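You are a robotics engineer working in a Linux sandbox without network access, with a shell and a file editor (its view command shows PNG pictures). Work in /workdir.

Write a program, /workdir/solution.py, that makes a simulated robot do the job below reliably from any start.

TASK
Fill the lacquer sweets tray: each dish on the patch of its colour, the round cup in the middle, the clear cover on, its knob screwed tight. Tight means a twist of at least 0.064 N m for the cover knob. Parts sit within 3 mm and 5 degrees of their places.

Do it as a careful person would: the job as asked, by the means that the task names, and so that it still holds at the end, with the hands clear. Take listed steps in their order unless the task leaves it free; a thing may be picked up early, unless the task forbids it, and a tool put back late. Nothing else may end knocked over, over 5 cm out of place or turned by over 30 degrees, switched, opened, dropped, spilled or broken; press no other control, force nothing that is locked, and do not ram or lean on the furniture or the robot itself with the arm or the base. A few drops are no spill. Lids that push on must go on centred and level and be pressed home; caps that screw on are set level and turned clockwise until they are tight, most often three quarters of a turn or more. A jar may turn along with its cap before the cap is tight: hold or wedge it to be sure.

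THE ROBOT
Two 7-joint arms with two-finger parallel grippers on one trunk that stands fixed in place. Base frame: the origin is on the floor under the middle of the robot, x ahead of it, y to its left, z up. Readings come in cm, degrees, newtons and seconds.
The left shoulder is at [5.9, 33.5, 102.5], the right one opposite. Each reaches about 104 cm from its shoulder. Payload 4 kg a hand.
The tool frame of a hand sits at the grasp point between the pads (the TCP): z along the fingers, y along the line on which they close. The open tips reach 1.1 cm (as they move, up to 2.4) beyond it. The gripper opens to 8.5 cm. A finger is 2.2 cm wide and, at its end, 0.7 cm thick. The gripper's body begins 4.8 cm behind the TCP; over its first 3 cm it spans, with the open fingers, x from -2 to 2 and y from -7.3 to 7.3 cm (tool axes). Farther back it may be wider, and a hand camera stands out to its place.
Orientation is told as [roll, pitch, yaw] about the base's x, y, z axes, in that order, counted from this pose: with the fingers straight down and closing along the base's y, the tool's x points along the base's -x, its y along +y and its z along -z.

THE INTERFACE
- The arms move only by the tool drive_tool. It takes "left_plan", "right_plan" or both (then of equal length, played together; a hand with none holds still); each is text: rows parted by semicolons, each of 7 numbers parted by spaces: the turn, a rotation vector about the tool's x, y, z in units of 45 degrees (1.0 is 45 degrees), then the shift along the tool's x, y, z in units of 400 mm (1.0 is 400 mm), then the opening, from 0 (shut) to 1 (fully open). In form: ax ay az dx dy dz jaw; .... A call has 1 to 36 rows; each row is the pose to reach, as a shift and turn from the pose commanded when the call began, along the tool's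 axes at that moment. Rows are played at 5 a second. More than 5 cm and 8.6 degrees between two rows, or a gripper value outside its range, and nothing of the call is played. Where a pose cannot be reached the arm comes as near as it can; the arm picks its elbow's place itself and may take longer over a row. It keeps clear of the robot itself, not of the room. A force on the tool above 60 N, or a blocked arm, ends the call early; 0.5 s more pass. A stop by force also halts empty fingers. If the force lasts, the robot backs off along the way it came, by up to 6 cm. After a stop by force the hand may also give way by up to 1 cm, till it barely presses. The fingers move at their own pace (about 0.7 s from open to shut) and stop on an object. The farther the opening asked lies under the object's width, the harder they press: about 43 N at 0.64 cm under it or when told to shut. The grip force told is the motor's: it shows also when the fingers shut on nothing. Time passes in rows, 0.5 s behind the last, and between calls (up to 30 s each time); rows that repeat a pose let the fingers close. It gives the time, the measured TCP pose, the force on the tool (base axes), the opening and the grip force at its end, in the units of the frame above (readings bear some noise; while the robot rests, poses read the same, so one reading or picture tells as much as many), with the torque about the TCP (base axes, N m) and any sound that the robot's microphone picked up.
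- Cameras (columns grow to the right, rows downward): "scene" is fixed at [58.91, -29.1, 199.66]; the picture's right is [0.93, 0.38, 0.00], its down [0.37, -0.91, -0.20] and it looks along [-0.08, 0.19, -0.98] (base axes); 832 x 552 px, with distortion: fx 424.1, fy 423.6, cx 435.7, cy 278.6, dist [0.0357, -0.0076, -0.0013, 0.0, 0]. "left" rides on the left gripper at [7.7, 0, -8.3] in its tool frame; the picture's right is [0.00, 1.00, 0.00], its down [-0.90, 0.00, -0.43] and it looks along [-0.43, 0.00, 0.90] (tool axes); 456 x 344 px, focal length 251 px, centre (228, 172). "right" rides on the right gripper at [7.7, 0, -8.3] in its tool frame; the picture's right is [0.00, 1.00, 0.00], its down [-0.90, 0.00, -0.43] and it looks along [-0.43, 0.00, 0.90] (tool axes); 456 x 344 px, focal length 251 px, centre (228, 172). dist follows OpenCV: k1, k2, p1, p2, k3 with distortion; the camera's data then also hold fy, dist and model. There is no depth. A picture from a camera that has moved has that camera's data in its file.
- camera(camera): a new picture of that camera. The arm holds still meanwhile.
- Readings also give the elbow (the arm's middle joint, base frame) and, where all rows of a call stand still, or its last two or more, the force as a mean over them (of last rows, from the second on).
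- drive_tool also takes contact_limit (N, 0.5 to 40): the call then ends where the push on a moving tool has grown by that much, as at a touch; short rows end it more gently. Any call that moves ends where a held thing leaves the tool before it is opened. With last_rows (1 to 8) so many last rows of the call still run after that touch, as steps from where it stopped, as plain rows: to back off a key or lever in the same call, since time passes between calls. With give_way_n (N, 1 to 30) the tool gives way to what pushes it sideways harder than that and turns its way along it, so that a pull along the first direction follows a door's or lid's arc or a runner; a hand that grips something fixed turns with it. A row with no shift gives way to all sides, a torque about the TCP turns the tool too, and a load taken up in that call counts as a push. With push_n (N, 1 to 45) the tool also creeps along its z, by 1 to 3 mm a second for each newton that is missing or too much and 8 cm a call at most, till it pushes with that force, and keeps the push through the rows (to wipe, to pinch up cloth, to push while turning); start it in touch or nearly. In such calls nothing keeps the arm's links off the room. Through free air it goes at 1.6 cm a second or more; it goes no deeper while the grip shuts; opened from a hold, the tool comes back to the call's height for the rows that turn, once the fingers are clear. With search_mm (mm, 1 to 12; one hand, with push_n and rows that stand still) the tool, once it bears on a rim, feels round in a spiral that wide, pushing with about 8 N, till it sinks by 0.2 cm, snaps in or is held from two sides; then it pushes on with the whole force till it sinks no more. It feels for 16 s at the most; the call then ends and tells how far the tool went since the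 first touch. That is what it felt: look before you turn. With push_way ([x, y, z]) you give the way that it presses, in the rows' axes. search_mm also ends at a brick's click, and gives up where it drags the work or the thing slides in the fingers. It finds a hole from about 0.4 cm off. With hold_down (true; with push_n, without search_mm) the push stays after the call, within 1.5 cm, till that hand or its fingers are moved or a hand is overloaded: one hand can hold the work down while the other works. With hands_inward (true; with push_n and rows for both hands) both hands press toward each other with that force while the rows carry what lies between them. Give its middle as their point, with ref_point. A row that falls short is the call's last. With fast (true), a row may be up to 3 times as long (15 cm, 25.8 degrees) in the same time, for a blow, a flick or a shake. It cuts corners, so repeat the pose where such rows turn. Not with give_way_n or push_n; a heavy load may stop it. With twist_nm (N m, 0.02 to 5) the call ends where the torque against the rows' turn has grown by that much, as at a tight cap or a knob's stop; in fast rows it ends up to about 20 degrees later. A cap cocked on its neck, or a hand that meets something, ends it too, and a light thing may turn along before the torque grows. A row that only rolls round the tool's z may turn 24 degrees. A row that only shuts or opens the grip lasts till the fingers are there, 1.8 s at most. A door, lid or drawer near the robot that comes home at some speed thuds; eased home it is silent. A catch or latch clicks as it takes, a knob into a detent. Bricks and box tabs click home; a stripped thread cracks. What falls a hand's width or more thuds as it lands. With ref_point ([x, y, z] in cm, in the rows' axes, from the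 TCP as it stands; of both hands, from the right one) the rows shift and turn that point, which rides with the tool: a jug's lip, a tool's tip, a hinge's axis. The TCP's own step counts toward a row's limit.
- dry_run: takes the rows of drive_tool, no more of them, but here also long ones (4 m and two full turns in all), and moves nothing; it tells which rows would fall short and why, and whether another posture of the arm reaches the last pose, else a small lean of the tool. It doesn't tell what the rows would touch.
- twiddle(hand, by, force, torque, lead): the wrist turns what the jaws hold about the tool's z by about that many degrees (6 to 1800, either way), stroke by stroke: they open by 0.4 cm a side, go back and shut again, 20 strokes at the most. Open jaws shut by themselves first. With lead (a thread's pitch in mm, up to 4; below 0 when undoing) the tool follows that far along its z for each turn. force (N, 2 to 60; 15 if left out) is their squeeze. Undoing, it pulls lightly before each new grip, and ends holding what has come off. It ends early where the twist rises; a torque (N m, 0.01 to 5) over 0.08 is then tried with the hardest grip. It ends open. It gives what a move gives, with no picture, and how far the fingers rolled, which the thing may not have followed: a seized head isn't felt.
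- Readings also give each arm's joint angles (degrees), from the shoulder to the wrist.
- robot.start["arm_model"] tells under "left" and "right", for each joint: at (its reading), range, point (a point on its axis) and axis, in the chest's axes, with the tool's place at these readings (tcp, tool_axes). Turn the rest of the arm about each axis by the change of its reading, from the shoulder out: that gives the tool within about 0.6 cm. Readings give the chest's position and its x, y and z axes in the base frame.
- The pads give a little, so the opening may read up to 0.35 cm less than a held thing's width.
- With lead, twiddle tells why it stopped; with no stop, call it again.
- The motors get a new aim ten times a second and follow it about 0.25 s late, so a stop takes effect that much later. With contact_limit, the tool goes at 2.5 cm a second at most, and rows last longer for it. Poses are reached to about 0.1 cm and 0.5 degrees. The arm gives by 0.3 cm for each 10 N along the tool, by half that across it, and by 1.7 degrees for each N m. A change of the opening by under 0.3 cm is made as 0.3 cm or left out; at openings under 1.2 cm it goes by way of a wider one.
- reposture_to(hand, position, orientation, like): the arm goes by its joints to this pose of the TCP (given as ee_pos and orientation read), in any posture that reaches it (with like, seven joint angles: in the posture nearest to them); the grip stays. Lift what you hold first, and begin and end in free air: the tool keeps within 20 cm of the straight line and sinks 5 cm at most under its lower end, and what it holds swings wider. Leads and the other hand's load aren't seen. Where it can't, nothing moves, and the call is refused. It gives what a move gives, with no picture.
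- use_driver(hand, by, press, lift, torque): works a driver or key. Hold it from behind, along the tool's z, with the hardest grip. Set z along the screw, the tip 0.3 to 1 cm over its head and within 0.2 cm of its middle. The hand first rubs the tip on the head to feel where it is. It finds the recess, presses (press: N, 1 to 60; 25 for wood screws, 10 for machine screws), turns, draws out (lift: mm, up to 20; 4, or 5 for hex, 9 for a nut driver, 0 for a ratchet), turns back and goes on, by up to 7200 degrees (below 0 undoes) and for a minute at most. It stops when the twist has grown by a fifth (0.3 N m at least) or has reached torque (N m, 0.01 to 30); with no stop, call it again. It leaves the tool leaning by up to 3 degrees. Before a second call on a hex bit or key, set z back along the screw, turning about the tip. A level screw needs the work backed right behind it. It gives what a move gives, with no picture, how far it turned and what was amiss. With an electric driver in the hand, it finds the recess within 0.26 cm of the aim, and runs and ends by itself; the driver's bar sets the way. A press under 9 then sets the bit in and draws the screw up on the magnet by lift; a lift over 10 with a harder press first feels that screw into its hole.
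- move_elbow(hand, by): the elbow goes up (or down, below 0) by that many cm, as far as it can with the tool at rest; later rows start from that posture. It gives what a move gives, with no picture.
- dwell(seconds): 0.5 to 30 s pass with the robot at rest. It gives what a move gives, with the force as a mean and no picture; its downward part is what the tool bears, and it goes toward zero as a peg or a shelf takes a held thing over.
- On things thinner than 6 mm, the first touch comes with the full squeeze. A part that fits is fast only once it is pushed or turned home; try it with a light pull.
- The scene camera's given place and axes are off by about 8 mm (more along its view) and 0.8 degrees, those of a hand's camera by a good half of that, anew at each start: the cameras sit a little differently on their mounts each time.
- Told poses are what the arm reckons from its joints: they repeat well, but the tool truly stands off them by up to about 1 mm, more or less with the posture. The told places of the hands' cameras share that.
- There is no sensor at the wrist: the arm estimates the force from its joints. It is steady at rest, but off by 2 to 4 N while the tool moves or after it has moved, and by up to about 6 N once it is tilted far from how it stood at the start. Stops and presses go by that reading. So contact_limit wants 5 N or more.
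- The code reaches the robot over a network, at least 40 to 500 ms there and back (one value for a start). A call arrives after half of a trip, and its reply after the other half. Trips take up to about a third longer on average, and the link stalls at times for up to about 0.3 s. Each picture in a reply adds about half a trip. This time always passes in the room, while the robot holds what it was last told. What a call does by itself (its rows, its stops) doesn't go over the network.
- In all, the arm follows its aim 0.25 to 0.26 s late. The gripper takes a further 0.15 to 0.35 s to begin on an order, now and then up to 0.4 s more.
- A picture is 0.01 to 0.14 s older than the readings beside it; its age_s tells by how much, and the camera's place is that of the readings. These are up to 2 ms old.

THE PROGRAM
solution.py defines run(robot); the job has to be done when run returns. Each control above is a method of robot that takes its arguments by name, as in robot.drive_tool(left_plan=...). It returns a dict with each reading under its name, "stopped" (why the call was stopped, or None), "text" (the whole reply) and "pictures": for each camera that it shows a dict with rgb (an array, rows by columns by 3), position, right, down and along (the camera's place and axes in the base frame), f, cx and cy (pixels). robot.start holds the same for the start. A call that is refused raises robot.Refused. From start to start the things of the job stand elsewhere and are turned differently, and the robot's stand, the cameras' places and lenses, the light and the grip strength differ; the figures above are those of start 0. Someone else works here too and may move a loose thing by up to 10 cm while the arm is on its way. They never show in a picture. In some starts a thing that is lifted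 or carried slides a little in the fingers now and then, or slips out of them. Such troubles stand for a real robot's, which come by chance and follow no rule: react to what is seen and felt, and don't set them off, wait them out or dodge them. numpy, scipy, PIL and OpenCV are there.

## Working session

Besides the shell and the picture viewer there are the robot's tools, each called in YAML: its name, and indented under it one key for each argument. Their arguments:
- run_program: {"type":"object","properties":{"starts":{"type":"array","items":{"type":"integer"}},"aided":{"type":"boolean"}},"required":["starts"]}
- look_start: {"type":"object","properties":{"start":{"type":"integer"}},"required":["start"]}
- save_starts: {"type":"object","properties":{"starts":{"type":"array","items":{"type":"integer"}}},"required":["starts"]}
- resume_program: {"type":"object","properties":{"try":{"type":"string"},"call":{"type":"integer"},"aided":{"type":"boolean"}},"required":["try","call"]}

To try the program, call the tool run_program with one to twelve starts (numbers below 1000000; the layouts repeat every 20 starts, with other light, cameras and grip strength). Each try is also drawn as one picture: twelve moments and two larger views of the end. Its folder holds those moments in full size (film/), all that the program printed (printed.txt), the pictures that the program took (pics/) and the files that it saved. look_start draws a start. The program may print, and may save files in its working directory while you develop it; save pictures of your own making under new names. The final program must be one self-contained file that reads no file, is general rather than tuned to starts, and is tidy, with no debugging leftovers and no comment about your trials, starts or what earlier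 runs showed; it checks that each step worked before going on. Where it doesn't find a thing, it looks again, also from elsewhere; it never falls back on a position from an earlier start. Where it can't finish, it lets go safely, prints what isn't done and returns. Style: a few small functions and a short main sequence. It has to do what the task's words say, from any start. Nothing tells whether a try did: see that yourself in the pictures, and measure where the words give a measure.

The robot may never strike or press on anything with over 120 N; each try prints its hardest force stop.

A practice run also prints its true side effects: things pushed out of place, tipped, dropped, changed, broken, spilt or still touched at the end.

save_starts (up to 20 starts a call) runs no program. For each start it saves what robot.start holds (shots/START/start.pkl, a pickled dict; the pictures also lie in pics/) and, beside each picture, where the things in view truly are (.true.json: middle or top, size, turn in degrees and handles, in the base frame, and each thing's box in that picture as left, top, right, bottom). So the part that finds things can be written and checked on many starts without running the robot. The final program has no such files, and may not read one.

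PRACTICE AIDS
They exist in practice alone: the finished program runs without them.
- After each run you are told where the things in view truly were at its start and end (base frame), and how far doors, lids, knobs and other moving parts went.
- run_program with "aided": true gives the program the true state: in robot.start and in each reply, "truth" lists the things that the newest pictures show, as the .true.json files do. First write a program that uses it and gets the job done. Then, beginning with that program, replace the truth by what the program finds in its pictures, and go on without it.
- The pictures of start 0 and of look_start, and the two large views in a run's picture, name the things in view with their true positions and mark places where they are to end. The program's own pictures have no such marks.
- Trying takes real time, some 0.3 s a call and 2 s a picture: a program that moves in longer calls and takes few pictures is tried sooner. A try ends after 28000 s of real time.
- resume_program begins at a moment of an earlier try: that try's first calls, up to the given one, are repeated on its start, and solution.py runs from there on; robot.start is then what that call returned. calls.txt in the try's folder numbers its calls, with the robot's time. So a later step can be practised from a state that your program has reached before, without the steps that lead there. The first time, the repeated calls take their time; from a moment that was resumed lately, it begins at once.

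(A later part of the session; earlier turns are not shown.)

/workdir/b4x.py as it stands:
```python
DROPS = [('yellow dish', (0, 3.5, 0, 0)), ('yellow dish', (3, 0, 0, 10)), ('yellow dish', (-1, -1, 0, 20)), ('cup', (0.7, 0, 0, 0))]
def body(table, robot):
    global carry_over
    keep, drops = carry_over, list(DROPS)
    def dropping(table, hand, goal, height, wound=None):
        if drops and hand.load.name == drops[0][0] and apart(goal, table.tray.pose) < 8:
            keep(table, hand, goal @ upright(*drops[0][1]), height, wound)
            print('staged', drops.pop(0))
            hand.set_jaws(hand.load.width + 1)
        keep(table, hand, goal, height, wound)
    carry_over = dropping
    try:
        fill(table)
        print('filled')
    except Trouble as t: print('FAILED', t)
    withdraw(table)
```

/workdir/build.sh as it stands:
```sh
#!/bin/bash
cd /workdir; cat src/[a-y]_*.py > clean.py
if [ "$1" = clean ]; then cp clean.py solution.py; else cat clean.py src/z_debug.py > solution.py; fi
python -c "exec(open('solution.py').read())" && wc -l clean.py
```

```bash
cd /workdir && cat b4.py && cat mkresume.py && cat src/z_debug.py && (echo "OFFSET=4.5"; cat b4.py) > b4x.py; python mkresume.py 019_start43 230 b4x.py; tail -30 solution.py
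```

```text
def body(table, robot):
    global carry_over
    keep = carry_over
    def dropping(table, hand, goal, height, wound=None):
        global carry_over
        carry_over = keep
        way = unit(hand.load.pose[:2, 3] - goal[:2, 3]) * OFFSET
        keep(table, hand, upright(*way, 0) @ goal, height, wound)
        hand.set_jaws(4.)
    carry_over = dropping
    try:
        attempt(table, close, table.cover)
        print('closed', review(table, *table.dishes, table.cup, table.cover))
    except Trouble as t: print('FAILED', t)
    withdraw(table)
# usage: mkresume.py RUN LOOK BODYFILE ; state is that noted just before look LOOK
from dev import *
import base64,zlib,os
os.system('./build.sh')
run,n,body=sys.argv[1],int(sys.argv[2]),open(sys.argv[3]).read()
L=load(run); k=[x for x in L['looks'] if x['n']>=n][0]
st={a:b for a,b in L['start'].items() if a!='pictures'}; st['pictures']={s:{a:b for a,b in p.items() if a!='rgb'} for s,p in L['start']['pictures'].items()}
S=dict(start=st,poses=k['poses'],rests=k['rests'],solid=L['solid'],cameras=L['cameras'])
blob=base64.b64encode(zlib.compress(pickle.dumps(S))).decode()
open('solution.py','a').write(f'''
import base64, zlib
def _run(robot):
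    S = pickle.loads(zlib.decompress(base64.b64decode("{blob}")))
    now, robot.start = robot.start, S['start']
    table = Table(robot)
    for x in table.things: x.pose, x.rest = S['poses'].get(x.name), S['rests'].get(x.name)
    if 'knob' not in S['poses']: add_knob(table.cover, table.knob); table.things.remove(table.knob)
    table.solid, table.mapped = S['solid'], True
    for h, c in zip(table.hands, S['cameras']):
        h.read(now); h.camera, h.aim, h.opening = c, h.pose, min(8.5, h.width)
    _LOG['start'] = S['start']
    body(table, robot)
{body}
''')


# ======== development only ========
import pickle, time, builtins
_F = []
def _say(*a):
    if not _F: _F.append(open('debug.txt', 'w'))
    builtins.print(*a, file=_F[0], flush=True)
np.set_printoptions(suppress=True, linewidth=200, precision=2)
def print(*a):
    builtins.print(*a); _say('!!', *a)
_LOG = {'looks': [], 'n': 0}
def _p(p): return 'None' if p is None else f'({p[0,3]:.2f},{p[1,3]:.2f},{p[2,3]:.2f} y{yaw_of(p):.1f} t{tilt_of(p):.1f})'
_play = Hand.play
def _dplay(self, rows, **g):
    try: _play(self, rows, **g)
    finally:
        _LOG['n'] += 1
        r = _LOG['last']
        extra = [l for l in r['text'].split('\n') if not any(l.startswith(k) for k in ('left joints', 'right joints', 't:', 'left_', 'right_', 'chest', 'left mean', 'right mean', 'stopped'))]
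        _say(f"  {_LOG['n']} t{r['t']} {self.side[0]} n{len(rows)} {_p(self.pose)} w{self.wound:.0f} j {np.round(r[self.side+'_joint angles']).astype(int).tolist()} jaw {self.width} {self.squeeze} F{r[self.side+'_ft_force']} Tz {r[self.side+'_wrist_torque'][2]} {g or ''} {(self.stopped or '')[:150]} {extra or ''}")
Hand.play = _dplay
_look = Table.look
def _dlook(self, hand):
    v = _look(self, hand); _LOG['n'] += 1
    _LOG['looks'].append(dict(n=_LOG['n'], side=hand.side, pic=_LOG['last']['pictures'][hand.side], width=hand.width, camera=hand.camera, hand=hand.pose, load=hand.load and hand.load.name, hold=hand.hold,
                              poses={t.name: t.pose for t in self.things}, rests={t.name: t.rest for t in self.things}, truth=_LOG['last'].get('truth')))
    _say(f"  {_LOG['n']} LOOK {hand.side}")
    return v
Table.look = _dlook
_search = Table.search
def _dsearch(self, view, thing):
    r = _search(self, view, thing); _say(f'     search {thing.name}{getattr(thing, "lean", "")} {_p(r[0])} {r[1]:.2f}'); return r
Table.search = _dsearch
_refit = Table.refit
def _drefit(self, view, thing, *a):
    import sys
    r = _refit(self, view, thing, *a)
    if sys._getframe(1).f_code.co_name == 'rest_of': _say(f'     seated? {thing.name} {_p(inv(self.tray.pose @ thing.seat) @ r[0])} {r[1]:.2f}')
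    return r
Table.refit = _drefit
def _trace(name):
    f = globals()[name]
    def g(*a, **k):
        _say('>', name, *[getattr(x, 'name', getattr(x, 'side', '')) for x in a if not isinstance(x, np.ndarray)])
        r = f(*a, **k)
        if name == 'calibrate': _say('   mount', a[1].camera[:3, 3], turn_of(a[1].camera), 'tray', _p(a[0].tray.pose), bool(r))
        elif name == 'review': _say('   < review', r, *[x.name[:3] + _p(inv(a[0].tray.pose @ x.seat) @ x.pose) for x in a[1:]])
        elif isinstance(r, (bool, float, np.bool_, np.floating)): _say('   <', name, r)
        return r
    globals()[name] = g
for _n in ('calibrate', 'find', 'pick', 'set_on', 'bring', 'review', 'start_knob', 'screw', 'lifts_cover', 'tighten', 'set_aside', 'lower', 'let_go', 'stroke', 'turn_over', 'close', 'make_safe'):
    if _n in globals(): _trace(_n)
if 'look_in_hand' in globals():
    _lih = look_in_hand
    def look_in_hand(table, hand, *a):
        b = hand.hold
        try: return _lih(table, hand, *a)
        finally: _say('     hold', _p(b), '->', _p(hand.hold), turn_of(inv(b) @ hand.hold))
_fit = fit
def fit(view, thing, *a, **k):
    r = _fit(view, thing, *a, **k)
    import sys
    if sys._getframe(1).f_code.co_name not in ('refit', '<listcomp>', 'look_in_hand'): _say(f'     fit {thing.name} {_p(r[0])} {r[1]:.2f}')
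    return r
class _Robot:
    def __init__(s, r): s.r, s.start, s.Refused = r, r.start, r.Refused
    def __getattr__(s, k):
        def f(**a):
            _LOG['last'] = getattr(s.r, k)(**a); return _LOG['last']
        return f
_init = Table.__init__
def _dinit(self, robot): _init(self, robot); _LOG['table'] = self
Table.__init__ = _dinit
_run = run
def run(robot):
    t0 = time.process_time()
    try: _run(_Robot(robot))
    finally:
        t = _LOG['table']
        pickle.dump(dict(looks=_LOG['looks'], start=_LOG.get('start', robot.start), solid=t.solid, poses={x.name: x.pose for x in t.things}, cameras=[h.camera for h in t.hands]), open('log.pkl', 'wb'))
        _say('cpu', time.process_time() - t0, 'calls', _LOG['n'], 'looks', len(_LOG['looks']))
        for x in t.things: _say(x.name, _p(x.pose))
1109 clean.py

import base64, zlib
def _run(robot):
    S = pickle.loads(zlib.decompress(base64.b64decode("eJztnQmYZFWV59+FArHAxhWXVim7XYotqRUoxIkooUixkJG1VSiLrKqALC2riqysBgSE1kFkSBU1EUFcWkYZbBdUuhu77clUVEQbBm2Ub8SRRWwGKShoW9tuoJnIeNtd/ue9e94SGRF5/p8mEb93373nnrudEy8y66J5V3z8pUFHF0wunNht2/jI2PjkzMtnbBvfsnVra8PkcRPzxlvnjE++5apdgmD88AWLhhbN39Q6Y3xtq7V265Zthy84ddmSoUVLD1yw+LCh5Sva/1m8dOiQ5WvCMlvGNrY2j4+Mb9yyuV2wfeuB7fsXH7jgoPbPqMjM/7aMrW+l18Mf0eWzxzZuG187vmXsrO1kkY0bxkcPX9BufmkIzhwb2bY1rrXdUkjfsWXj5vEFI5vP3NSasfqgw4YOa1u7dOjQtjnLFg0dcuCCQw+d+dnhK5bMtLF42YqhuCutTeu2nN2+b/HyoWXtHixdPrR4prfLlg4tb3dlbOOZo7pLlg4taddyULvw8mXtUotWDC06LC4FnRL3KCxCOyW8nu2VqIzmlpA4fgmx7ZilQzMdOzR2TNv+wxYPLZ8Z2Zmfhy0bivq9Iul27JrDOq45aOmyoWUzvm1PjEOXrJm/frS1bXxB2zEboy4f1DE1/Ll40ZKhZYfGhUbO6Zhw6mKjQwdGPVxsg5iuWTM5ocYnh4NIE3tqM3RyzeTC4eaqXe+a/7qt/2O4ueTK9n+vvWu4edrGq9q6ujXxbHuqdu6I6xpufPOqTsHhqehFa+JZxsw1izsvWhPPcWZy7i3azJ4cbr5i79MW/u47H44s1YZxMrEuakQfy04j06+IrG8ecEZHw9NHHfuPbd023DwxIs2kzJ9FhjTX3WAY0hnh0JFDP3744pffdMJwc+Unjp95NdwceazzojWxl74KIrdfG7p9+uDnv/u+4a88f7h56qqX39Qu3/aKsxpyvfJH5urILf9cd7Xk3rOntno01z/HWUKa75/rLqTQ+Xsv7Wi4ufgb4Yvpo2Jy0umRq18T+/zkFdEojDzZGaDEFs37S0bbxpy23/D0yplJPP917cJ3deZz2znmOuuUvyjuX/Ki+dZPd0aiPbLpkpspO1O88RjpF3NJ2OVa2KtxuVZr4pkjY+9a+64tG1qbOsfLvJlp1Xm1y8h4NFEjFzUPeGd7Nh2/o+2ro6P5eWKrM2fao/GVjvHDzVOeirq/7qud8WlN7DbWdnwr7sl0696ov9GLjoXTay+KaPSiRZdtJh5btyCv7PSaZkSjF0TZtpVbZ+ZIbGXzRXEbzciw6f3CHoYmvDDubvPmcBkZ/m6+Ku7NyrOjPW1ZxytnhZeHYoeu/Fj04qjzZ3x1Wni52VmQ5w03D9vlw20f3ty+PAPefV94edUe4UxrLrmmc1Ob/JFm2qrdoiFZEu8dK04LK29NzBs5Z2Myp9xZMfWY1ompm7/6tw/t/e9jw42dn37fA6/6yj+bfWz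c9tR///k3f/e24cbnbljw3U9+/lftcvtccsAue70xvHzv4U+85/KnrxxuPPyKp4fe8P+ua9f3zYn3LHzlnuHlhy/52P+98vcHDE/dO7zqsJ3L7hpufPbXp6+89NBjo7uP+bu3L29c0C532ZfO2uvrHx+eaq57008ev/7J0LSTj/3E2t1/317nLznk/odfeuRBqeWtid23bdq4IVw5l4ZqTew6vn5rtO3FLk288+rOHnlCeyGMb9myaa2+6uJahxtJg9GL0MqEJuUie3Kt3N5eFTM7yMxCGx0Kd6TOsO3b3pGmoxl31KLOnGnvSG+PZturHw4XYPPkw6MpMvJkZ7K0Rhf19voaXWGvrGliZYW7Zvvy98J5bK6shfGxtfK4yCfLOuXnh5eXhFO9ffnIKKo46sVhaNC5vHJdOPrTy2+ZafMNw80jw926RZyJr/9+Z6OLLn8uuvvg8Ohpt/2P4XnQGn09uaga+qJqfG3kgX9rPXVZe7E8snDiwV1vMLs39U/n7Hr0L9ZsGG5csWTk/D/++fHDU4++e+/LP/73V4WX75//hWMPft95w42Hrt9/0clLRoYbt3Y2hjeElx/6X3/+gxtXvKVd7kdPvOCvtz083Pibq+888IhPPxLd/cuffOD2ra9t333X3f96yZPfHJ46XJ+u0Zvhxv7xi2S6jq7WVtPomyxnxd54SRi1tEb/q71+krqJFpNy+2uXG8lN+7vrZ/vEHls3rh/fPtZerWGCtL61udV5uUdy0E7ss3n7u7aeO7R2/Zax1tC7tm8a3zgyNjZy7uTEXmvHWuu3bN42PrZ9/fjkxyYnduuUnJx4xuYNYZGPTa4OLp48Uq2bvGTyhMmFq9XqXS+eHL1gYrcN4+dubc3csssZh01e+oHw6q4T6ojJ44477o1Pt9X5sToYn1x36ZEv6mzwJx7f7Ljm1YdM33Xt1tfNf+Foc7J9Od4ERs8fvXCmtdG/0Nu6tH33nQe0Xnz/W37d6Nx114ONeLZ07p63YcvZmzNu/tyqv/ntU3f+c+O7r//yxl+e9cDUzltvbr/6yVTY9MimLZvPzLj7h0u++7WhzT+aOuuPn3XvQZf/oDH6J5vOeffnHw3vVme0I7ALT+10bmKX9ee035332vjdue13Z4UxfNtJM+8uPD58N29DO94Dbe4WtrnwrmU7D1s1/LnG9z68+OyDXnHh1OTvd1/7iWNPngoshT0Ig5aJ3cdGNmwcab/YbeTM1tpt7f32unBL2D56kjkf6M7e1lnIK5tfGb7v3c8fOni68/60NZ6jdMvf3fTB3R87JTLzMd4o3fxPM2O8oxH1tfHxr+911pcuu7vhN0px6ZElJy/a//ojG1FtnVEavXa4uWW9Pkabwi03GqNW9C7x29Wf6Wwg20cP9PXbzb9beNqH/2RlszM/r1zS7Pjt/Ld7+i02OvbbQUe+9OH7D3lJw8tv/7Lyf5/x0wd3NELnHz1197+/5x3fGvf1W1w6anIqqq2Y3y4PY5Pt7V2pHUZui7akeeMz+4hrwrzV897fMeKis2/Z79k/empn4zeHPuOpY797ZTLNj3vi+mPO2O8NzYdD3ojLxdenHz/uze/Zf37TXhbG/LvoJOJ6Wq7jqj3GWhsWtNflaKap125+5Y33/+fOxhG3/eD0e391eWLqoj/7w+6nPGN1M+KNuFx8/cTpS876h7ftSZra8fI3PE3d89zWpk1bzs639t6pK6/7L1/6ZeMNH73n0PtfsCOx9k2n/PL2ay8+phnxRlwuvv7BT19x619dtaAaa+efOdZqbc43dpdNb9zjiDvunfph44EXvPTwhxNjn/vDZ6+49UtHNyPeiMvF13+8cNU7LntrRcY+c+vGze/Mt/WE+SPLb3hy59Qj/223z+z3sk8ljrt/97GL7jpmVTPiUydG5eLrXz7yvfv+9W/3qMjWdZu2t/JtvfSai+bd+KFfTl235UXzHn3ZjsTWZ578yB2f+dHRzYhPxeXi62ffsG7TWx55wjl0Ctm659btY1s3eVj7g3Mnb3n1O+5tfOsrd+6z4JyHE2vnf//RTx9w5THNvw/51C1Rufj66StWXfHjx39fjbW7rt++1WvHetjasTac9P6F73sNvWPdeEvzulPfRO9YLCt3W7/lz1tjmXYu/fL937753O9MHfnFk77z8i/ubBx8jbrje2PbGs/c7fYVn3lZO42Yun146Rd3Tn3qU2eOPNkuN/qnX7/9/ANPaFz10Py9/+rVq6bPunjNqRsPWdPY9I1Tv/wPHx+bOvnBe57z4NPt7e+r73vJB97pZ+dMjtfaNt45DEZ/e9zof2QZfMRHN3ztjnYDDz33WVfv+b7zEscdeP559259fJ/mjpBPxeWStt4z+X9+cc2HG9COtiFXd9Lch4jrpsHvUCo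Isoz8zIYFG+/7t3sal311zcRPbkp3qlv/5bGbRr+2ezPijc9G5eLre39h+Sv3+sXzCK8xjdwjx8hHX3jEg8cedO/U1saj973imtTIebuc8t5n37P7dMQbcbn4+rVP3nbMfr+qyMi9c4y84k+vW/+rp3dO/Xzv85srW9uTSpfdcPAPzvvPfabvDvnUlVG5+Pryv7zxpwd8/6PkamcZuU+OkTuv/sOmm35+z9QBLw4+tPzb6Zb02P9825dPvnX36f1DPvVoVC6+/uL9P/mvzdufN12JkS/LMfKLKz+46ZrL7mmcN/8Fz775rtTIC87+yHP2fWK35rkhn7o+KhdfX/zyR/72+OdXZOQrc4yMCy9a/t6VO8541beS+y96evynp39watOHvv2Ra2495VtxueTyHWNXHXjLR6pZ3Qe0jTyuvSlt27Jp4wawe75t9WdX73PJ5Oj7J3ZZt1jPbM9Hme3rL/rpvECJRCKRSCQSiUQikUgkEolEQPLBkUgkGmzJLicSiUQikai3JdGKSCSai8J7XyBbokgkEolEop4WEcN02QqRSCTqriR/E4lEIpFI1I+S/E0kEg22OJma5G8ikUgkEol6W1QMI0GMSCQaDHF2Odn7RCKRSCQS9bZYkQ35XE4iHpFI1KsiMzWAJX8TiUQikUjU2yLzN4lsRCLRQIjcz2SXE4lEIpFI1Hfi5G/lQxuJjEQiUZ2iMjUXU7QOq0QikUgkEomqEpGS0V84cngAv1fZ5SBIYi6RSKSIrYtO4LpgkUgkEolEIlE3xHsu519tUXuKSaIzkWhuif6upPvRk+RvIpFIJBKJBkdEYFP2e5W9ES71hhUikah68R7AdcEgkUgkEolEoq6I9Q8LlE3gWFGUhFwikYgS54+ViEQikUgkEg28OH+Ju/T3KiXgEolEtOTfBRCJRCKRSCTKEe8BHBUylYukJA4TiUSK9XGSPIATiUQikUg0R1XJL8bR/xK4lwkl7hWJRIMj1j/sVr85IpFIJBKJRH2j0r8YV4EJtRWuSz1hhEjUv5JfdhOJRCKRSCQqKOY/BF6zNXpbs3SvSCSqVPLLbiKRSCQSiUQVivO9yh74LpP3H8ycdUtFItGMWH+tpHZrRCKRSCQSiQZTs/+9yvLqL2tFosEU52/fikQikUgkEolYCrqqCu1mcpFI1CVRX8aWxSkSiUSiARfn15RwbIyDZhxJF6HdrZdDy9sLyypUVkGKyxK0Cu8YOIB1BD0vosdEL0pRZavHaGDRKuYZh5Zfx4zWutw3Dq1gP8O0/C5X0/6rGGVJql/Ko13sW0+MZndtYNSgStOeGIuuUsUo22824HoZVCFqQzqmdSFJAZRPckWzqLrzN5MHAeKBJUxD7tKAQ4Oaaihbr5d3eP7tLu03pRPfoApTRcxJ31ndCyPUu5TcCTD1H4tu056wF+wlNdJesLcX/NCzlDUnuztLesA7A90LaC+cDwpR5U8VogpRhajypwpRhahC1IYZkS6kLpSsTjSLGoD8jcioBkJuj4HPeP5lep05Fv0uyjsBJxsXWoD6zz7m/sDbNQZyVov6RN4zVfbqvpX/btS93ROfev7xA4w1YFyiEFX+VCGqEFWIKn9qQ8nqRD0nyd/6Ul57NeFfnteJsaCi4v4WMVOTi103qP9VR0TK2x+ocZPRFPWaysb2Mqv7VYzIpnufifnHD/4RHiNGhFQhqhBViCp/qhC1YQVZnUhUVJK/VaFZN4CW6zPC6xVFxX0hYqZmzMmgz3s8a+paBELVIE/aRH0umakiXd3bU/3jM3huMs5YSP3jSXiiK0SVP1WIKkRtmBFBu1QkKip+/kZ8gjGL+ZuogLz9y6I9kEt7iZqTycXumzSnVC7WYH6mIKMpEokGXGWf3frvtP5RGzxj8cnrHyP6R5k4IvWPXhWiClGFqA0JKhIVVT89fxPNjjyjYqX9zL17TgrP6i7PdW8bGGuTvV69Yw1cM6TErqGUf7bYI8/qykZisuZEItGMGPvD7GZ1ZZ/gMWJPSP1jWoWoQlR5UZGoqGYxfxNVrLr8WypGJEpRNzN5f8yo2VkBqDVkA7IM20v0IpNiAwDmZSiiLLE8Kf4V5WuQZ8ksP7mq5lsGhDhrvmtZXS1P8ODphE9e/zhVIaoQVf5UiUTVqAv5m2j2VM1YVB/3VZS+9aR6dwVAy/CK5VDO56lVTclBEHRENc4pH+GJRInwkh3shVzuewrdy1AKfarmuVdXkW8y6q3DZ7U8wVOIKn+qRKJKJPnbIIsaCnJ8GE/aSn2aX+9TOVSSOo7LPFvsN+G1yaH4NGVREV/ixFlT2R2xNxZAmY0S7gRZ53xvdLm0vPvmvff5exLGUTC6gjEXjsQYURuHEq0R3zrBlPQOh+J6GRRa5t8LhneUSFSF6PzNvYD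nXiDqM4XD7mLGZ47kc4Jy84Gdv4FdGZXCM1Xm74wI7zB9Jo6cJZVfhWU+hxl41fEUJqjTu+U+a/Nf86xdY4BUaj4g76D9F0ZXMOaCkRiMz3DUBqlCVCFqQz4lngdgSsSemBI9Jv3L8DqHYhvs/olERVQgfxMNpGaGF0fmxJlVkw0eF/BsJKYpPXtlTtMivab65m+Mzgl5P1UenNHk5JulaannLWT+VuPGUy6f9+9Exl7r2daAy9uVaKdFMReMxFB8BqM2GMvBCM+GGdSBCkIqykSQ9W9cc2ogI10OxT0m/WtzPEIiUVFJ/ibShE9/Rlm/T5bJuQQON1gKzkY8S2XuFlQ/xvaijKcBZaNtWNp/zeFTJDqEOFZg0zztpSlurEyPyz+tpm73u7vADeWeN+LuyvabyndxopgLRmIoPkNRG4zlFKA24+Y4ALJyMpFI5CvJ30Sa4OnNyeqqniRk/uZLRUUl+dvgqIoVA88AeDLg8yKD+htRT0aFjSAMo/vmZ1gAd0miIDFu0C4Ee0GyixQQWi0wEkPxGYraYCznG/c5rL5naiKRyFeSv4k09fUY12q8TH9RH4v4tMX/uQyuBB4M8LxIgjirJDOBo5vzsIHKISt4bqTgp1y89Bhjb9ifGqCu1CAf76D4DEVtMJZDER6K+1CM6DLJ30SibkryN9HAqfxMLfd9ox4WXseyukXZoh8j+X8fzEmIkhPIo60s0+DpRJxZxEnWZ4+0iqo/OkT8xnWfWJ+qrnPIo95kkuc8lfP+riWKBv3jSQQlqxOJSkryN1GeqK8RddsOb5W2rETfks8wrQq783VTD3n/hotIlK9S86aiU4WohsSwjgrsmCUN2trF49Z/6VsFz045v7nAyHmLfNcSRYMwckTxJAoyJX8TiUpK8jdRKs63rHpgPlBzsqxlPvUqSJPYAzx/KGlUAfmNW3To1m+OqH/Us2u+y+L4oe7EkDqE58TRjPteQVJXo+/8ZwlrCBmzDzuNM41S6h0jekeZCEpWJxJ5S/I3Uaqy6VCXpwg1J/2//TjYT6O8vaP6+vmDqAbJfAjF2WHK0+QqPG/n8CkMd+r6/sASt1rGGHOSr5L/mh+Vv0Ff4hmXmwGilyhyRFEmjkgzolWRSKSLzt8wFYki4e9r+JbEeUQ1s4yRcA7yrMZnt29J0aBJRlnUn1JkygHKVjDP2RWUfUpL/fUb/xyeOMm8n7/heiGF0SD1h4hgPJn+5iuIMnGcCqlINLdV4PkbpqL+kQrcE4cYR0U9mmH9qwKgUprjE8enXqq5Evf2tXBMgKAs47kgGWRRX0qhcwhHH3U/k+M8aSvyLUWjUkaeVbY1/KQNtgbjPhgNKiKrw5FjZkSaGcWKRHNTFeZvmIpmW+WeiRGjib/bQQ68va97ldIbY16wS8mEzJas2DkgGWNRPwhG9uATR7xp1fVMLqnKs02iLHGalvs9NRxzKZSTKVZrRL2AwrgPR4OQKlxDSvVrSQ0oeBWJ5owkfxt4+X+vgvEZnjXGiiircGvK+E+OqfLcIF/iIZFINAgnL/zWIP5oEd3tndQZtRek8HxLYB3faPTP6nAkBqli2cCoF1EcI0KqiKwOR5kwkAVQJBoUdSN/w1RUtYgDx/e7En75m/YZGGwbnm/EtzV98zdJT3LE8Y9/VCHqU3nvtLIrD5oYOU0V2yqnNe86fTcoxkYGzyHizOJXb8c7kCbQ12eMbzT653o4EoM0Tuq8n/aVbM03csRRpvYsDjZG1CsS9bO6kL9hSn0OE1D7w9xS6mx4leEdxjM1zulklyUyNWZGNsdHPVcVxGGsCE/U08L7pP/uSe60LpU9ucfEOBl8xzijXsqI0jV43p1BGc/JSv+dkcLfUFGQ4rIaLJE7kasbRmKYujXAJ2KKbA1GeP7RoH88iWNPRWR1sF5chxKJeld0/oapewHP9Lz1Rq3Y9IL2XuN22f5X8jFX2ZMX/0UR7xrCuWATlNXF2Gk/CIAJWRgYhvGcEydRK+czFU1AeKmG+ExUneCuQe0lVAWMSdW78yH7sctAqugIacepQZVLkzfWOZ9UYp/zTmt6OOGWtM0Er+LkwIvCujSDrNgeUXDdqKkgTf2o3F4Sq9AnNtJgGQrqVUnyA263IzyQk+lBJDShK/kboHpSlx+n5tYbXSIiaZGoTvVB/mY0rJVxC8SLM3ppV2q3Ay1TYNcIX2Pq7EbRa6dvmMIeR4bgstTxh5+eEZT0hm9rzNh+oAOpGkR7EWfCvpSomzXyrDSyF2L7ARBemzTlVNtvIwR3o65b0SW5n6qF1B43dMbC81ghqhBVdA3pXaah6Uu9YvMu+z6nWo3aEUNqWHrVqcumegVGXAIaxgGGXkG53dPyOqJGUb81D6MKdz5wKagXzYd4knrNPv2Chw24NUB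ha2VXAHtd5FGRqFr1Q/6mc60QfKkfL/r9DiUsU+DTGdtRpjnAD1rdoAuOHxyascs5fjCwyxgnjs9YZJatKNcTEdmXCiiKBoiVZoFqiRpgPBlQYywjT4hY3X47ooFL20BcKl6vqKDgfMDUHDjtICuUqSGqMCUjXb2uhKZf0zBb00xHVDs3jV7G/9GP1ZgmB6/ZmllByZ2Lc+r5r1hzLCA1oc/+oODnv+4soSnRmlsWzQcjqcubk8aFfMtgWcIGQLENiCqCgnrtQJrTmkhUVL2fv5kNpK/1rT/9T1rGtsGtDlhmecRo17HX9JPVpl42vmrtZ4rYuQj/GpddysjffOtljZvfaFrW+dNaVEFTrCp8C6eBSG4NuGg4Yf1NQLOBm6iViYLw3OHQLou3Nn1XC28N+XqBmgz8BSuqRt6rxW8FwPNCIaoQVYjaMItmRLr6ZQtq75Sd1KWtuWVtGJ+88auU2nuYileCHeNHrwJEgzyKRohFFaLmCEFqQY+5o9BvrxG5E6beOxeaD+EIOFQhaoZGHvEkopQNLlWIKn+qELWhinvmXBCJCgnPJTj5smc1tWLJ9eaZv7k7bWi1cTikV3UzjTttanXdasDucUb/gDf03SjleinzYlIGQBWYXaFiOXi2GA7JK2vXq3nI9GRspHu3823NBNutRdYh6pthaBS6JL2Er1B1Zl8JtIEMC8Jz3gwG0hu9WosjEh8aXrFPU0hxWbIGNG4KUjwAztzRoA9VuKxnTIvPboKmXXBmNbXe/C1jlM3qsf8j0sAN+GgDPPsQ4DEWFRIY+Qi75fJniTIEITvKdGBmTOBL3fMoscHqoPFfndrugDRqTZkfX8bUrFezzHJx+Mp2fGCLQVUx6oy0aZjp9RiilYx+T43YIjiU2qsdas+HhKKYC1ArjMqktL2EDS5V/lQhasNkkTsXRKJCQnty9l5NzGqL89Y8Kg+36vTvJBn2xBcdmryxqbIWfUSzOgK67boPe44jckAMMwJLkAIfBskmbtcAvxmnDO9pfUucZXKn0iwRoWdWhmE3YQwYro02yjoGCdP0QyIwFkxCUaXG6WT0AdiI3uMID2dqyCv4784o2GNEFaghDXYs5vq/PPXLMKwFY9anU2JRQeheMNsnZpyHuYXLstK3AO0ibqDjbRdtWtSaiCPgyfQIs8uZNH+qQlgkyixJQb3ueRS9NWH81t0OXM+F7yGNm3So0VxkGUjqIsvs8bAtU45NTKr8qeF1G3rsqf75mzOabKpzzQCXJoNlUxCfWYo7Bb5L5ex1BXqBWiMotgx929guKRIVF55PcEpmz+rMeAdQfYehb8C7stJ3fOO9ga0a9U//nB5CwzRfoG47DlKUP0vj1Lb4DIBbe+AIUyfiTzAqZnoyaQn5jHrQhm1AZVHWELeb1cnMjtJhJzhjAz0qSAYkSFxsDJPtnfho1ffq7J4Br2tVmRBT96kn3RqkYDrpvUhKwamHKZ6mYEIbWAdWtOKxSKIGS1PEA2iEaS+enqoSip55Bu4ETC7BHuB+wb5hyxg7jKiA3P03QGsejAUaOTiefrOamCmQ4rmGCyOzHZq0FqCitoccVyTHPeEOEBrYMUhWUXtAUu+4dplmYWM5VCFquBdRUNToACqrELUGswCFMZcCNPa+Q91ZrWwltTpl3UlcoBe4NUShZQ4UiQqLiILgPMuYqb4rliyfs8RNHuh7aNyL6I1BUVO5Dbn9c12RbOPAGwQmFzSFbWBgfJAFjjB1YoLAaMIo5vedyMRI0BgWXRL0TmuX6HpW71E0GuSkb+ZHgmgWBPHJo8+ExP70jrRmz7FANB17h+K+O60p2gY/Go+6XW/iLZc69tpUaa7TfWb4P3BI92Va3yF48QZGPpQOD16uyDvuQIQl4SyJFotdO9xS/LM6tGDQBap4ZISIK+gz/13DGgtt2tqVmeNmHll6bTaFE8VzVrkrKP1pbzTurhbXALpBTEvqewIgMsDxAqSW67W+AQs8FnhmFzyo4V9EYRyU6xdUVhEU1KAgxWVhfKYAVbZiioIlVNYpGkcHClqGWiP6hp60YXtdy0SioqKPb0yJHTxjbVJLmSxv7hHWsok3T3ONpbfqhTP3B9/lSaxlJiZ854ujdxp1TnqrbxFzIv7oqYpLw0qdEy/A+VtARBVU1JZFYU+c7sCjwyhuV4WpGTqn0YDSjHF3cxCRpNS2LD7iTWuB1xN7IISBPKKoBqe1uLuOWxElyirl0riPiBo2pJtKEE+gtJD7ssekdSpFkJrRa6DTeGTSoXQnrPtdVgVXYXKHS61vE8X2I/eCDiTcMc25QBYP4IzKUFV7iR+tS/XYy/EvpHCEMobZMsYcY+tsit5YSyE1JX+yoW0GHFwJjRoEtqXmoFkZMfC5o1axA3G44FaAiwawKLL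Li6L2MbU8DGheD9BxC56I2dsKNKAQReYq0DPlKKJuWeJjLXdjTEITYBlqzcV0Wddekaio6OMbU3L+UnuGHw8C50Ic6Fg02Up0HNjysozoCMZEtz2dxMbmyKTxXhoQmr1FfoixyXBkntzgYqcsouZFROmgEFNwfDsX9J238z7to1tJGk5oXdb2dKuQXgNBndUTV6GUbVncEHROhTFX2llAQUiCqNGLHBp3EY5XQrVCCVVcoTvwlx0rltnVlDoBakLdGgw/BCbVfeZ8a1VbsvYYB05Wl0xtZ59Nx05pZoNuaRecUVZgjB2aXgQU9oKg5WsgaG3CrZWxF6/NgLVrMPYSDoUjD+cDnFTO2rBay6okqcWC5nGavMk3LQArxikOaV5R1AVcFPbWgxZpS8cQEkVRd5UCZVVNFAUCzi7s3q1Rx15FUXcXh/ul65nUXli2CyeWaK4IzyY8zbLmJFxZDtd3GGKPSi4kewaiuKyFsWXUzpODPb1BY+jrQHlhLfJFPU63oWw/MGk6DZyyfEod9dQ5bV4BLgZlwbxFVOucfc6BHRrSpLBTNhkMM7hgRmJ29zVbYVGvOCo+ZbRSiOrm5lOV9pWkpo+0n32hwO5BROMfxam1KJSKvg7prEKXpuNpOj26wx6LqA57gLSemb00TbOckUktW3wo7BtBy7dmece4UAeFfStF4drUTwYQybt11kLxfICUmjuZFNdRwAaVUVZbBIBSiyAP5lFG0YJU60EeVf5UoRoUospSVRSdwojad2dQ7adNQRWEZSADREVFosKiZjUOWbLWELHm6XMeU7/911qjASyMLaPWN4VVGpJ7YVUeO1Vr57VlbKbPunt2a0EhoITF1h2WGxDFuPMeVuHQIClrlFSIplG2awOmzhf34/YzvZPtX5VBvfIswoa4G6gGTxr1UKMqbUb/j+YQpApPtaIN4I9XwzAOQVApRQNAw8KB4bS4KWc+YOp8RzaZ8FZ8Fo+dAZP5Y9KkzwB77etm/fkU9o1VA48Gzl4UXamFwh4Xp/qmY5dyqf0hUlQSVaFV7DTfRco6cXANDFraXuh1Yx3llM0pmk9VSaqUN1X+1P0NhCA9fwyqbFVEHU7Qzv8RJeR5ukDDCCoSFRWeT/Tsc3nOTkCf85iW2pWVg0HsTWHqi10wJkviLaduEpOuw1hrJwAUutKHlj/1WDQ+eckjjpgq2gWHgvkZU2cW2jSrNTArgsCMmfKok77FbXHiEpsafYDQHvkAlFVlaJBBTXvTrsfUdJJCqv1U82nAnRMhxWXLUeObqLGFgUEdvzuzxKbJJLbnXVyHXlSLqjRmesPFAcSOZZAGNVHYGrYscbRJw0tOa1VQ1Is6qDMW5P6ARxNtkUpfNxqlzm4GJedOaYrrZdCa+sagqixVJalSJSnO3+B5iaiiqCpH82It8xKksKR3BURJkaiYqIiDuwLsC7n7DrUj5u60Cmw+cTxidymw3hfBUYtur5UbwSvL2kzquaMYMYtdZb2Ud5oSUVvSC9wgcZrpF8pQZdG4GKyBRe3Rj9s3J3yKoXeAD1yqMsqifhGtKWuEFKS4rNW3DKr5I3aB6SUFVPoEzZMbDbiUY5o/Rb87qcxnlrpRxmpPRwNSO39LpqtGzZqNaZO8sqZSag7AAcSOZYhm7w/FKWwNW0bRwDpW9BvqoKhv5SgeC0idccM7WWAF3ClE+6lCZe3NMMMG+wqEVVNsA4PiXjAoxzuQqrJUIaoQVWUpkb+Bsu7Wj0pWRAkb/I8k9P0M8vCq7kwTichABIYicFpn7wTkbqTviFRxsPeYB5dB3b7ExxzCaJfClL15VVAFuJ32ZHlaxQlJRG0xJcZeoUE2cZU0BrAsQXF440yVBCc9Vm76VsSTKqOs29fwDkCxDQ7VcgCnrBcNX+nUcJJCCuDr2o66yExn/GBRXAFRrSdN3a77zKb2GNmzxKbJdNVo2l2daq+tsobdLszZ4syLs0mBZZS9yRgZUL9mqzQFvQjgGJejuMf+1G/kw/+DsjBejyeoSVW0Z5Q/h1DfWBR6h0OBz3jU9RmTqlqoUt5U+VOUqWmnkkbt2xV3d+ZQ1B6EnQuQ1XZ8iUSx6PmLKbU2M050TKuI4bUdXIElHsTnAsdeTmEfCvc5jhOqpPljUZjmRVfcsS9NMyx29+fwPazBWQxBXFg5VP/2ZBCA9M3Lk6D9KiIQHNOi1jxpRt90PxheUkgcWoFA0KCInTAoTVG92uyxRtOfot9FDNJ5qU0FbfS1GWIXcKxHLCeWsy7OIgWWYXvj91YNWggXOCpNQS/qoLDHeNxKU2VSGEGgTC8jXgcdKUpxvaUptpdBcY8ZFPuMQVVJqpQ3tWEGhb9PBk4EYsdFkEeJnRxxTCnVdqiJ5qS4M5U80ckMheIeGNAAU2haZbT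0LlcFreDkRT7j0wpjLvNKpTR6b9IAUlxWxUcJas2I1tNwWF9P8b1htIz8gHoQOF63l11+DT55Vlq52S+aKpuiHkOqW6mAzLHILsv5rQRyG8s1oiAFwQgoazjYHE1EqW+4xu3p5VLPp/NAr9q4OZlBzmRS2n2I0meAcTGAuCsU2IDsTd87ZW3vWJWXoqAXcIxroHjcSlPlTxWg+O8/BE6T+VSrAdqs/70e2Bq2gUFxLxgU+4FBVVmqvKmyxaUOpOcD+hsE+rGWUsU5JvxFHEjwNMBUJKpWZChCrKyMsxtTauvK3dECWDaAOGPXIOyti3JOsgooa6/m+hdTcG4qSHFZ27zyFM3A+L1VNjXXrYGg9k4Me5xGyThyzI01cn2Gy0JKOMzfMpuquMtuWarHYG0GKJeJ3Ycwg2LZ3shqjkdRzIBp3ifJxmhi6mR1URUoD0hMTq3RvaC91uaKO2+sAjZFHgHzb/YosAzam7x3y9resSqvnoK+BfbIl6Z43CBV3aQ2rOLMIsaec3SiGlBbBWluW77ztzBVZalC1Ibu0VqE4vwNla3i8Cgp1lEnEhUUMdHJlUXtyuS+Q+x9BC26V1exP1CnSF20thOyrCezqRMxWS7NLFvGCDh70uQCWQbrdccE9CIurVBrWvQcFtRqdq01tu3cntmzOss5sAblkZOlDtJrSGarRRP/+PaNoMTpFcA3rAPQHroY4qI10ACaZtA0bDcpGiJjPmCa1KG5V6sjMC4D0zVuzyW9XkSdol3Zd8pSYC/Vi+iNW2/QbQr6VjlVtuqkDqx2RuEajIoVKgunBNp9lTVNMmEhiv3AoKosVWWpDekxdmGHohpAUQWLkvmbx/FTnRgWiERFRa0Lek/FlNyj8C7nsdOSNLnoUNey8pR14pSnFZybZf0LcBYFYxHEuYBfWU5rFdjgep+k9kO5QKvCtcxcTZqtvvEk6IW76PJqMKjWaVDWpMmkCvJpmi4w/IAmrEWD9C6nLEnJxeBfBY+6eyAqa3VZH0yDgsEIIDapFfFb42FeVRY193LkvIr3nRrWfAaFNgB7qV5EbxIKdpnolVV7YKksRT2umqbdh1QVpC5kn7yWsYWpUa9CVGVTbJtHBdCEIhYUtyuTqrLUhjR1GE0B5NHZf/xGaPYtEA2W6IAIU2p1kzuXT5QJMUFZvegureDM4tDOAw2efzm0hujK2d4zaFau5zjCnrABpLhs4ktEFag3sL8rl1gF5685O3O9blJw+kKoiI+KU4vzLVOYqrjLwAbYY+wHuGwcGiQ3OWUTC10esD6xZVDP9eisw6Qcmr+Y4u+nGg4KIDbnjkbTi2m9ZgsOte1nxGecWT0bFNlL9CJ6k9B0CQQGtW/RdhKHutb5UNA3iiI/FKfKVddPU8eufIprwBXD9kyWPU/8IYf6tJVJVVlqQzZ1IEldxqQIUvkbVdifikQ9JvLsJlYhtRP4bZOcnZbYf0ur/DJm0drPt/LU84R0dmwudff8amrgUNa3Jx0aOwb6jKAK+1dvi/Q6OqhxDTgoSCGqQqGK7QmHqUI0s8deNLqWOekRxWVroPDX3GA3nM4FsMvaaCKakdWBiF+rOnxh12E14VKjq5AGAfFZR8ZM7QWK7AV9S7DhnYjS92QaEphiULfKAM6HiqnKeamqpJkK4MaV53CTqnyKd8/saVJxBQWoKkttyKYO5FIX1jej8JFSV2siURdEB0qYUvuD3z6ZQz125UFW5q5BnBfd8XrnvT8FWz5Ju12vM7dp6vO3JxPqxPCJF6F/lULUqoFxpmfXi9M3f+rsE5k9LkGjHwGRJwFnUFFAaQotQBsmcI8CnUtHiKCBS02sTxIU2yut6rgU9hnd6TzlzF9My8fgtUTxmX1zdxl4KmZ1G9lG5GQMml1rfbQXhO3CxhahuDUGxfYyqCpLbdgbORmHAkZRQozCFbQmEs2aiPlLrticU8+TFt9p554qO1v8coaAyGbA6JM14LK1UZiplafYD0EVWV0V6wLXAKkbjZKW2TtCDnUx9gNNlS0qayU2JVQFmxLRhRNioRqAJxVyWgCdlo4bQbXSQYDqCAJURzJ9Sa8V21dxjdXN6roossyvb+GV6Dq4QnYb2QbHjUdhrRyaYxdFteuQdkNVjfxcy8kwdWC3MzXGHi0SiVyREQ2xjslTr778Ir8TA626PNkBiILhj4v6UXRmwOSrmrKlKdVjSN1UJIPiFMed0/QIMccY1mtHXBkU21uaKk4NePSrCRhKUWBwMlEsRFLb7QEsHGjYjeKVUVqfOzrN3EEx9VDm/MW0tpOBQaFluG827VyJr7tXvAwJUiFWnua0VR/trrAF2KwCFLfGoNheBrUhmzqQS13IpADyKIIikQgIrxZ6zVO7UbdO9EFWVaeId3bAyXzgCEGKgxo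i1CldA6deioL5TlGURwQBiuyju+GsVgrRbkWkEUT1Qkr1rQpq2pdQ2w7k9viO8tT1EAouUDcU6lwAuxxABwcQp9T2jlt1kGLTWHxB60wRZc7fPqOwFzY0CgDk1WQyFGjcqqA5bdVHk6sIVi5sQSbFNTAotoFBcS8Y1IEDnalxqEg0t0WsFnIn6N7ZTbU3uKrovCDzN5uWzZI4tsGHKixKzoeSvSBogFYBM6tTOG8JnD+QRY0QPZrKnzqLPCpJZFQ1UMo7jtEBdnBl6ZvrIFgYUjp988+E3SoCiBPHGGYEGnao1WKgye5e3MciyliCXTsZqqKOvUScmd6F2EDkb6gDJWhd6vJ84FJsL4M6UHIykUhEilqb3PyNQ/321EFWVZ7EFEe/fhSfLhl/ub2+bvjR0icnxzswFSEpCO0z49/SUQWuF1JsGaRU2uJP4b9il9wAqcqlaZNlKR57p5xyOxfALtPUdXAACwcJdiNz24wATp4glapSuMKsWd2z1LW3QETp1yQaCzxCFdJcC+qjyUVESwi3lUVxDQyKbWBQB/ZfToYpgpKpiURdFDt/49BygfkAq5qTwTcPYNVR0bHXk7SuXM8/4M/InerL1ABVVKbmlgVFFUzUSD/gvztD+cyXFngo5xc1wc4FPEqMMZ3V2d4JwPRJvAgonb+pSkV7sbb9rCbqwCLphmeTaCzwCFVIcy3oNi0vXGtFFLfGoNheBnVhtzM1BCUnE4l6VLXmb5jOqfytzpOhjrSl1hOyn9I3xtlLphcwx2GOpqe57JiggkwNU9sSgjJSMn76VmbguD1GPuNndTB/wxRmdXbVQSLbunLiurwXMjVIXXOL5G/oHtAkGgs8QhXSXAtmIX+Dq6iscFvVzB3cGoNiexkUQMnJRCKR4udvHFoygB4IVeNJTMtVUc351v+U5XbG2QtD+4z4t7ZMDVBsGaSKoFRw5pgX5yGYAotrGCKQIpE2kJSZx0KzUFYHTA5i7FB3PIDLE1r9vkqeF5jWtveVpi4slr95NYnGAo9QzdTDrm7T8sK10hTXUJpiyxgUQMnURCIRqe6fx4Oav1Wxg7PorGc+c4/ysjqY4xC5UwWxhp8BtA10ToYpaBIHaN1fGQwKamD6Ad6OszryWV0AKCerc/70RhDLsa6ciGiQd4r0AAWwUEw7CPkb6sBsU44q2T0lJxOJRH2mGk/ekrtnv6m+3b62TwyFMilrOOF4VjLGnm1lxASMAID++ACGg24tlWwmhA2EZZ5lS8dX2JP8rI7K3xwKckAYrlMjVFq8/K0XKGNCoQr48sxR8LjNBvWxttfzNwbFNTAotqE0RVAyNZFIRKq2s7B0VtfD6nYEMut5i1A+ZUX8dUUVCJL5G12HfygGq+2m1+sK21hrlszqXJfBBmH6lrGn1hIWM9R/WR2kCPJFfHzgl2DPBvWxtjcoVl1LXnIykUjUy6rv5GWERn2m8rsyz+sVZM1Cu04ZoX2dmRqD+2cHJMU11EU5uV7J1pjpG4Vdn8EWA1hJWM5vLHgRcD2qbZ+siVakOZe/ObDGz8SQJCcTiURzUVXkFxzaXztal6OKCvwrtLcpFms+MGpgiVqxOMKDZXEN5WlNOW9d+5l/+kZUEsBK6Dy2bAQsqlCeY5GRO/UA9etDb1C83iRTE4lEc1HdzUVEoXohvxBaL+Uc9N2NFHifuuMauku7m6mVtYxMqLwnCl2t98CJ6tfg5m8u7AmKJTmZSCQSxaorqxOFqsC/QvuSYnV3sdCZGqC4hrooJ3+rywZMWZklKyb1HwtJ33penE9GeoM6sEeedzMogpKpiUQiUY5kn8xSL+QMQnuHdlesbyzVZUNNtC5V8ClV2cdvZGvy7cle1+x/x7AS6sLeyNQY+ZtIJBKJikj2VJFotsX8Il8X1QuZGkdk/uafUTHGAj5+Y9Yrmg31RPbVzfwNwZ6gIpFIJBKJRL2twQjt+8taptc5vybJ+LZm/3ltkMX55mGfUcAkoxKJRCKRSCQqql59zjbYKv/dLypTY9Qg6iH1QJ7V1fxNJBKJRCKRSJSr0tmBqCpJ/ibKV0/8jpj8lplIJBKJRCLRLEkStd5RXd8pkzEeJPXCb4PJb5mJRLOtK04K/xBsMDk+uW7iGetH3tUaG9k2uWZy4ej5oxeuDi6eHP2LSyZPmFy4Wq2et3re+ydHL730yIveesT6k0Z3uajxui+88DetB3Y0Xvfyo+478L13N9a+54bTly9+2fTBbwqunHp6Z+O8Rb95+s0PXjB1y6rdz/rDW8+c+sMHfzpv8y9+MnXdBff/7MYLXt94+o1X/uGE9n2fOvo7Z137wI6pIz73s/1fe/G+zSBTjzVmjM2yb96+r/r1PZuOb5xw8s9+cfbjOxqP/OX8PV9z7N2N//jk81YeumL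f6ck97z39gbZ9Y1c8cfXUiSc2Tv9G83fXbx+f+s8fP+/OMzZ8vfHmOw54/47Lx6eev98xN7+qfd/nr7imcdrjO6b2/9ptb7zwzgVe9rW2D/1/pCX8qQ==")))
    now, robot.start = robot.start, S['start']
    table = Table(robot)
    for x in table.things: x.pose, x.rest = S['poses'].get(x.name), S['rests'].get(x.name)
    if 'knob' not in S['poses']: add_knob(table.cover, table.knob); table.things.remove(table.knob)
    table.solid, table.mapped = S['solid'], True
    for h, c in zip(table.hands, S['cameras']):
        h.read(now); h.camera, h.aim, h.opening = c, h.pose, min(8.5, h.width)
    _LOG['start'] = S['start']
    body(table, robot)
OFFSET=4.5
def body(table, robot):
    global carry_over
    keep = carry_over
    def dropping(table, hand, goal, height, wound=None):
        global carry_over
        carry_over = keep
        way = unit(hand.load.pose[:2, 3] - goal[:2, 3]) * OFFSET
        keep(table, hand, upright(*way, 0) @ goal, height, wound)
        hand.set_jaws(4.)
    carry_over = dropping
    try:
        attempt(table, close, table.cover)
        print('closed', review(table, *table.dishes, table.cup, table.cover))
    except Trouble as t: print('FAILED', t)
    withdraw(table)
```

resume_program:
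  try: "019_start43"
  call: 225

```text
start 43: the program ran to its end; ended at 601 s after 74 calls; force stops 0; side effects: none; picture: runs/037_start43/film.png
truly, at the start (base frame, cm): lacquer sweets tray middle [48.4, 3.2, 83.0], turned -88.0 degrees; red sweets dish middle [51.2, 20.1, 83.5], turned -106.0 degrees; yellow sweets dish middle [49.4, 41.3, 83.5], turned 156.0 degrees; green sweets dish middle [52.9, -16.5, 83.5], turned -20.0 degrees; pink sweets dish middle [38.2, 19.6, 83.5], turned 60.0 degrees; blue sweets dish middle [53.7, 30.6, 83.5], turned -25.0 degrees; purple sweets dish middle [42.1, -12.6, 83.5], turned -87.0 degrees; round sweets cup middle [33.4, -24.3, 84.2], turned 37.0 degrees; clear tray cover middle [46.0, -42.1, 85.0], turned 19.0 degrees; cover knob middle [46.6, -25.8, 83.5], turned -171.0 degrees; pestle middle [63.0, 15.0, 90.0], turned -90.0 degrees; mint bunch middle [67.3, -17.0, 83.6], turned -90.0 degrees; perilla bunch middle [67.3, -23.5, 83.6], turned -90.0 degrees; stone mortar middle [68.0, 3.0, 86.3], turned -90.0 degrees; sponge middle [65.0, -38.0, 83.6]; juice glass middle [65.0, 37.0, 86.0], turned -82.0 degrees
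truly, at the end (base frame, cm): lacquer sweets tray middle [48.3, 3.3, 83.0], turned -89.0 degrees; red sweets dish middle [53.9, 3.5, 84.3], turned -89.0 degrees; yellow sweets dish middle [51.0, 8.3, 84.3], turned -28.0 degrees; green sweets dish middle [45.4, 8.2, 84.3], turned 32.0 degrees; pink sweets dish middle [42.7, 3.1, 84.3], turned 90.0 degrees; blue sweets dish middle [45.6, -1.7, 84.3], turned 152.0 degrees; purple sweets dish middle [51.2, -1.5, 84.3], turned -148.0 degrees; round sweets cup middle [48.3, 3.3, 85.0], turned 59.0 degrees; clear tray cover middle [48.3, 3.3, 85.8], turned 57.0 degrees; cover knob middle [48.3, 3.3, 89.9], turned -114.0 degrees; lime middle [63.0, -47.0, 84.0], turned -80.0 degrees; tea cup middle [63.0, 45.0, 84.1], turned -86.0 degrees; tea cup middle [63.0, 52.0, 84.1], turned -98.0 degrees; juice glass middle [65.0, 37.0, 86.0], turned -82.0 degrees; sponge middle [65.0, -38.0, 83.6]; measuring cup middle [65.0, 62.0, 85.9], turned -101.0 degrees
truly, parts that move: citrus press ram slides from 0 (shut) to 70 (open) mm: 0 at the start, 0 to 0 on the way, 0 at the end
Trouble: the cover slipped out of the fingers
closed True
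```

```bash
cd /workdir && grep -v "^  [0-9]* t" runs/037_start43/debug.txt | grep "^>\|!!\|<" | cut -c1-200 | head -50; ./build.sh
```

```text
> close  cover
> review  blue dish purple dish pink dish red dish green dish yellow dish cup
   < review True blu(-0.00,-0.00,0.00 y0.5 t0.0) pur(-0.21,-0.01,0.00 y0.2 t0.0) pin(0.02,0.02,0.00 y0.4 t0.0) red(-0.00,0.03,0.00 y-0.2 t0.0) gre(-0.00,-0.02,0.00 y0.5 t0.0) yel(-0.01,0.01,0.00 y0.7 
> bring  cover
> pick  right cover
> set_on  right tray 
!! Trouble: the cover slipped out of the fingers
> make_safe 
> find  cover
> close  cover
> pick  left cover
> set_aside  left
> lower left
   < lower 2.596821732947575
> let_go left
> review  blue dish purple dish pink dish red dish green dish yellow dish cup
   < review True blu(0.01,0.00,0.00 y0.5 t0.0) pur(-0.20,-0.03,0.00 y0.5 t0.0) pin(-0.07,0.04,0.00 y-0.8 t0.0) red(-0.12,0.08,0.00 y0.1 t0.0) gre(0.02,-0.03,0.00 y0.1 t0.0) yel(-0.01,0.02,0.00 y0.8 t0
> bring  cover
> pick  right cover
> set_on  right tray 
> lower right 
   < lower 1.5975986627477567
> lower right 
   < lower -0.0019150250247861322
   < set_on 0.0019150250247861322
> let_go right
> review  cover
   < review True cov(-0.04,-0.01,0.00 y0.0 t0.0)
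> review  red dish yellow dish green dish pink dish blue dish purple dish cup cover
   < review True red(-0.14,0.07,0.00 y0.2 t0.0) yel(0.00,0.03,0.00 y0.4 t0.0) gre(0.02,-0.01,0.00 y0.1 t0.0) pin(-0.10,0.02,0.00 y-0.9 t0.0) blu(0.01,0.00,0.00 y0.2 t0.0) pur(-0.18,-0.01,0.00 y0.4 t0.
!! closed True
> make_safe 
1109 clean.py
```

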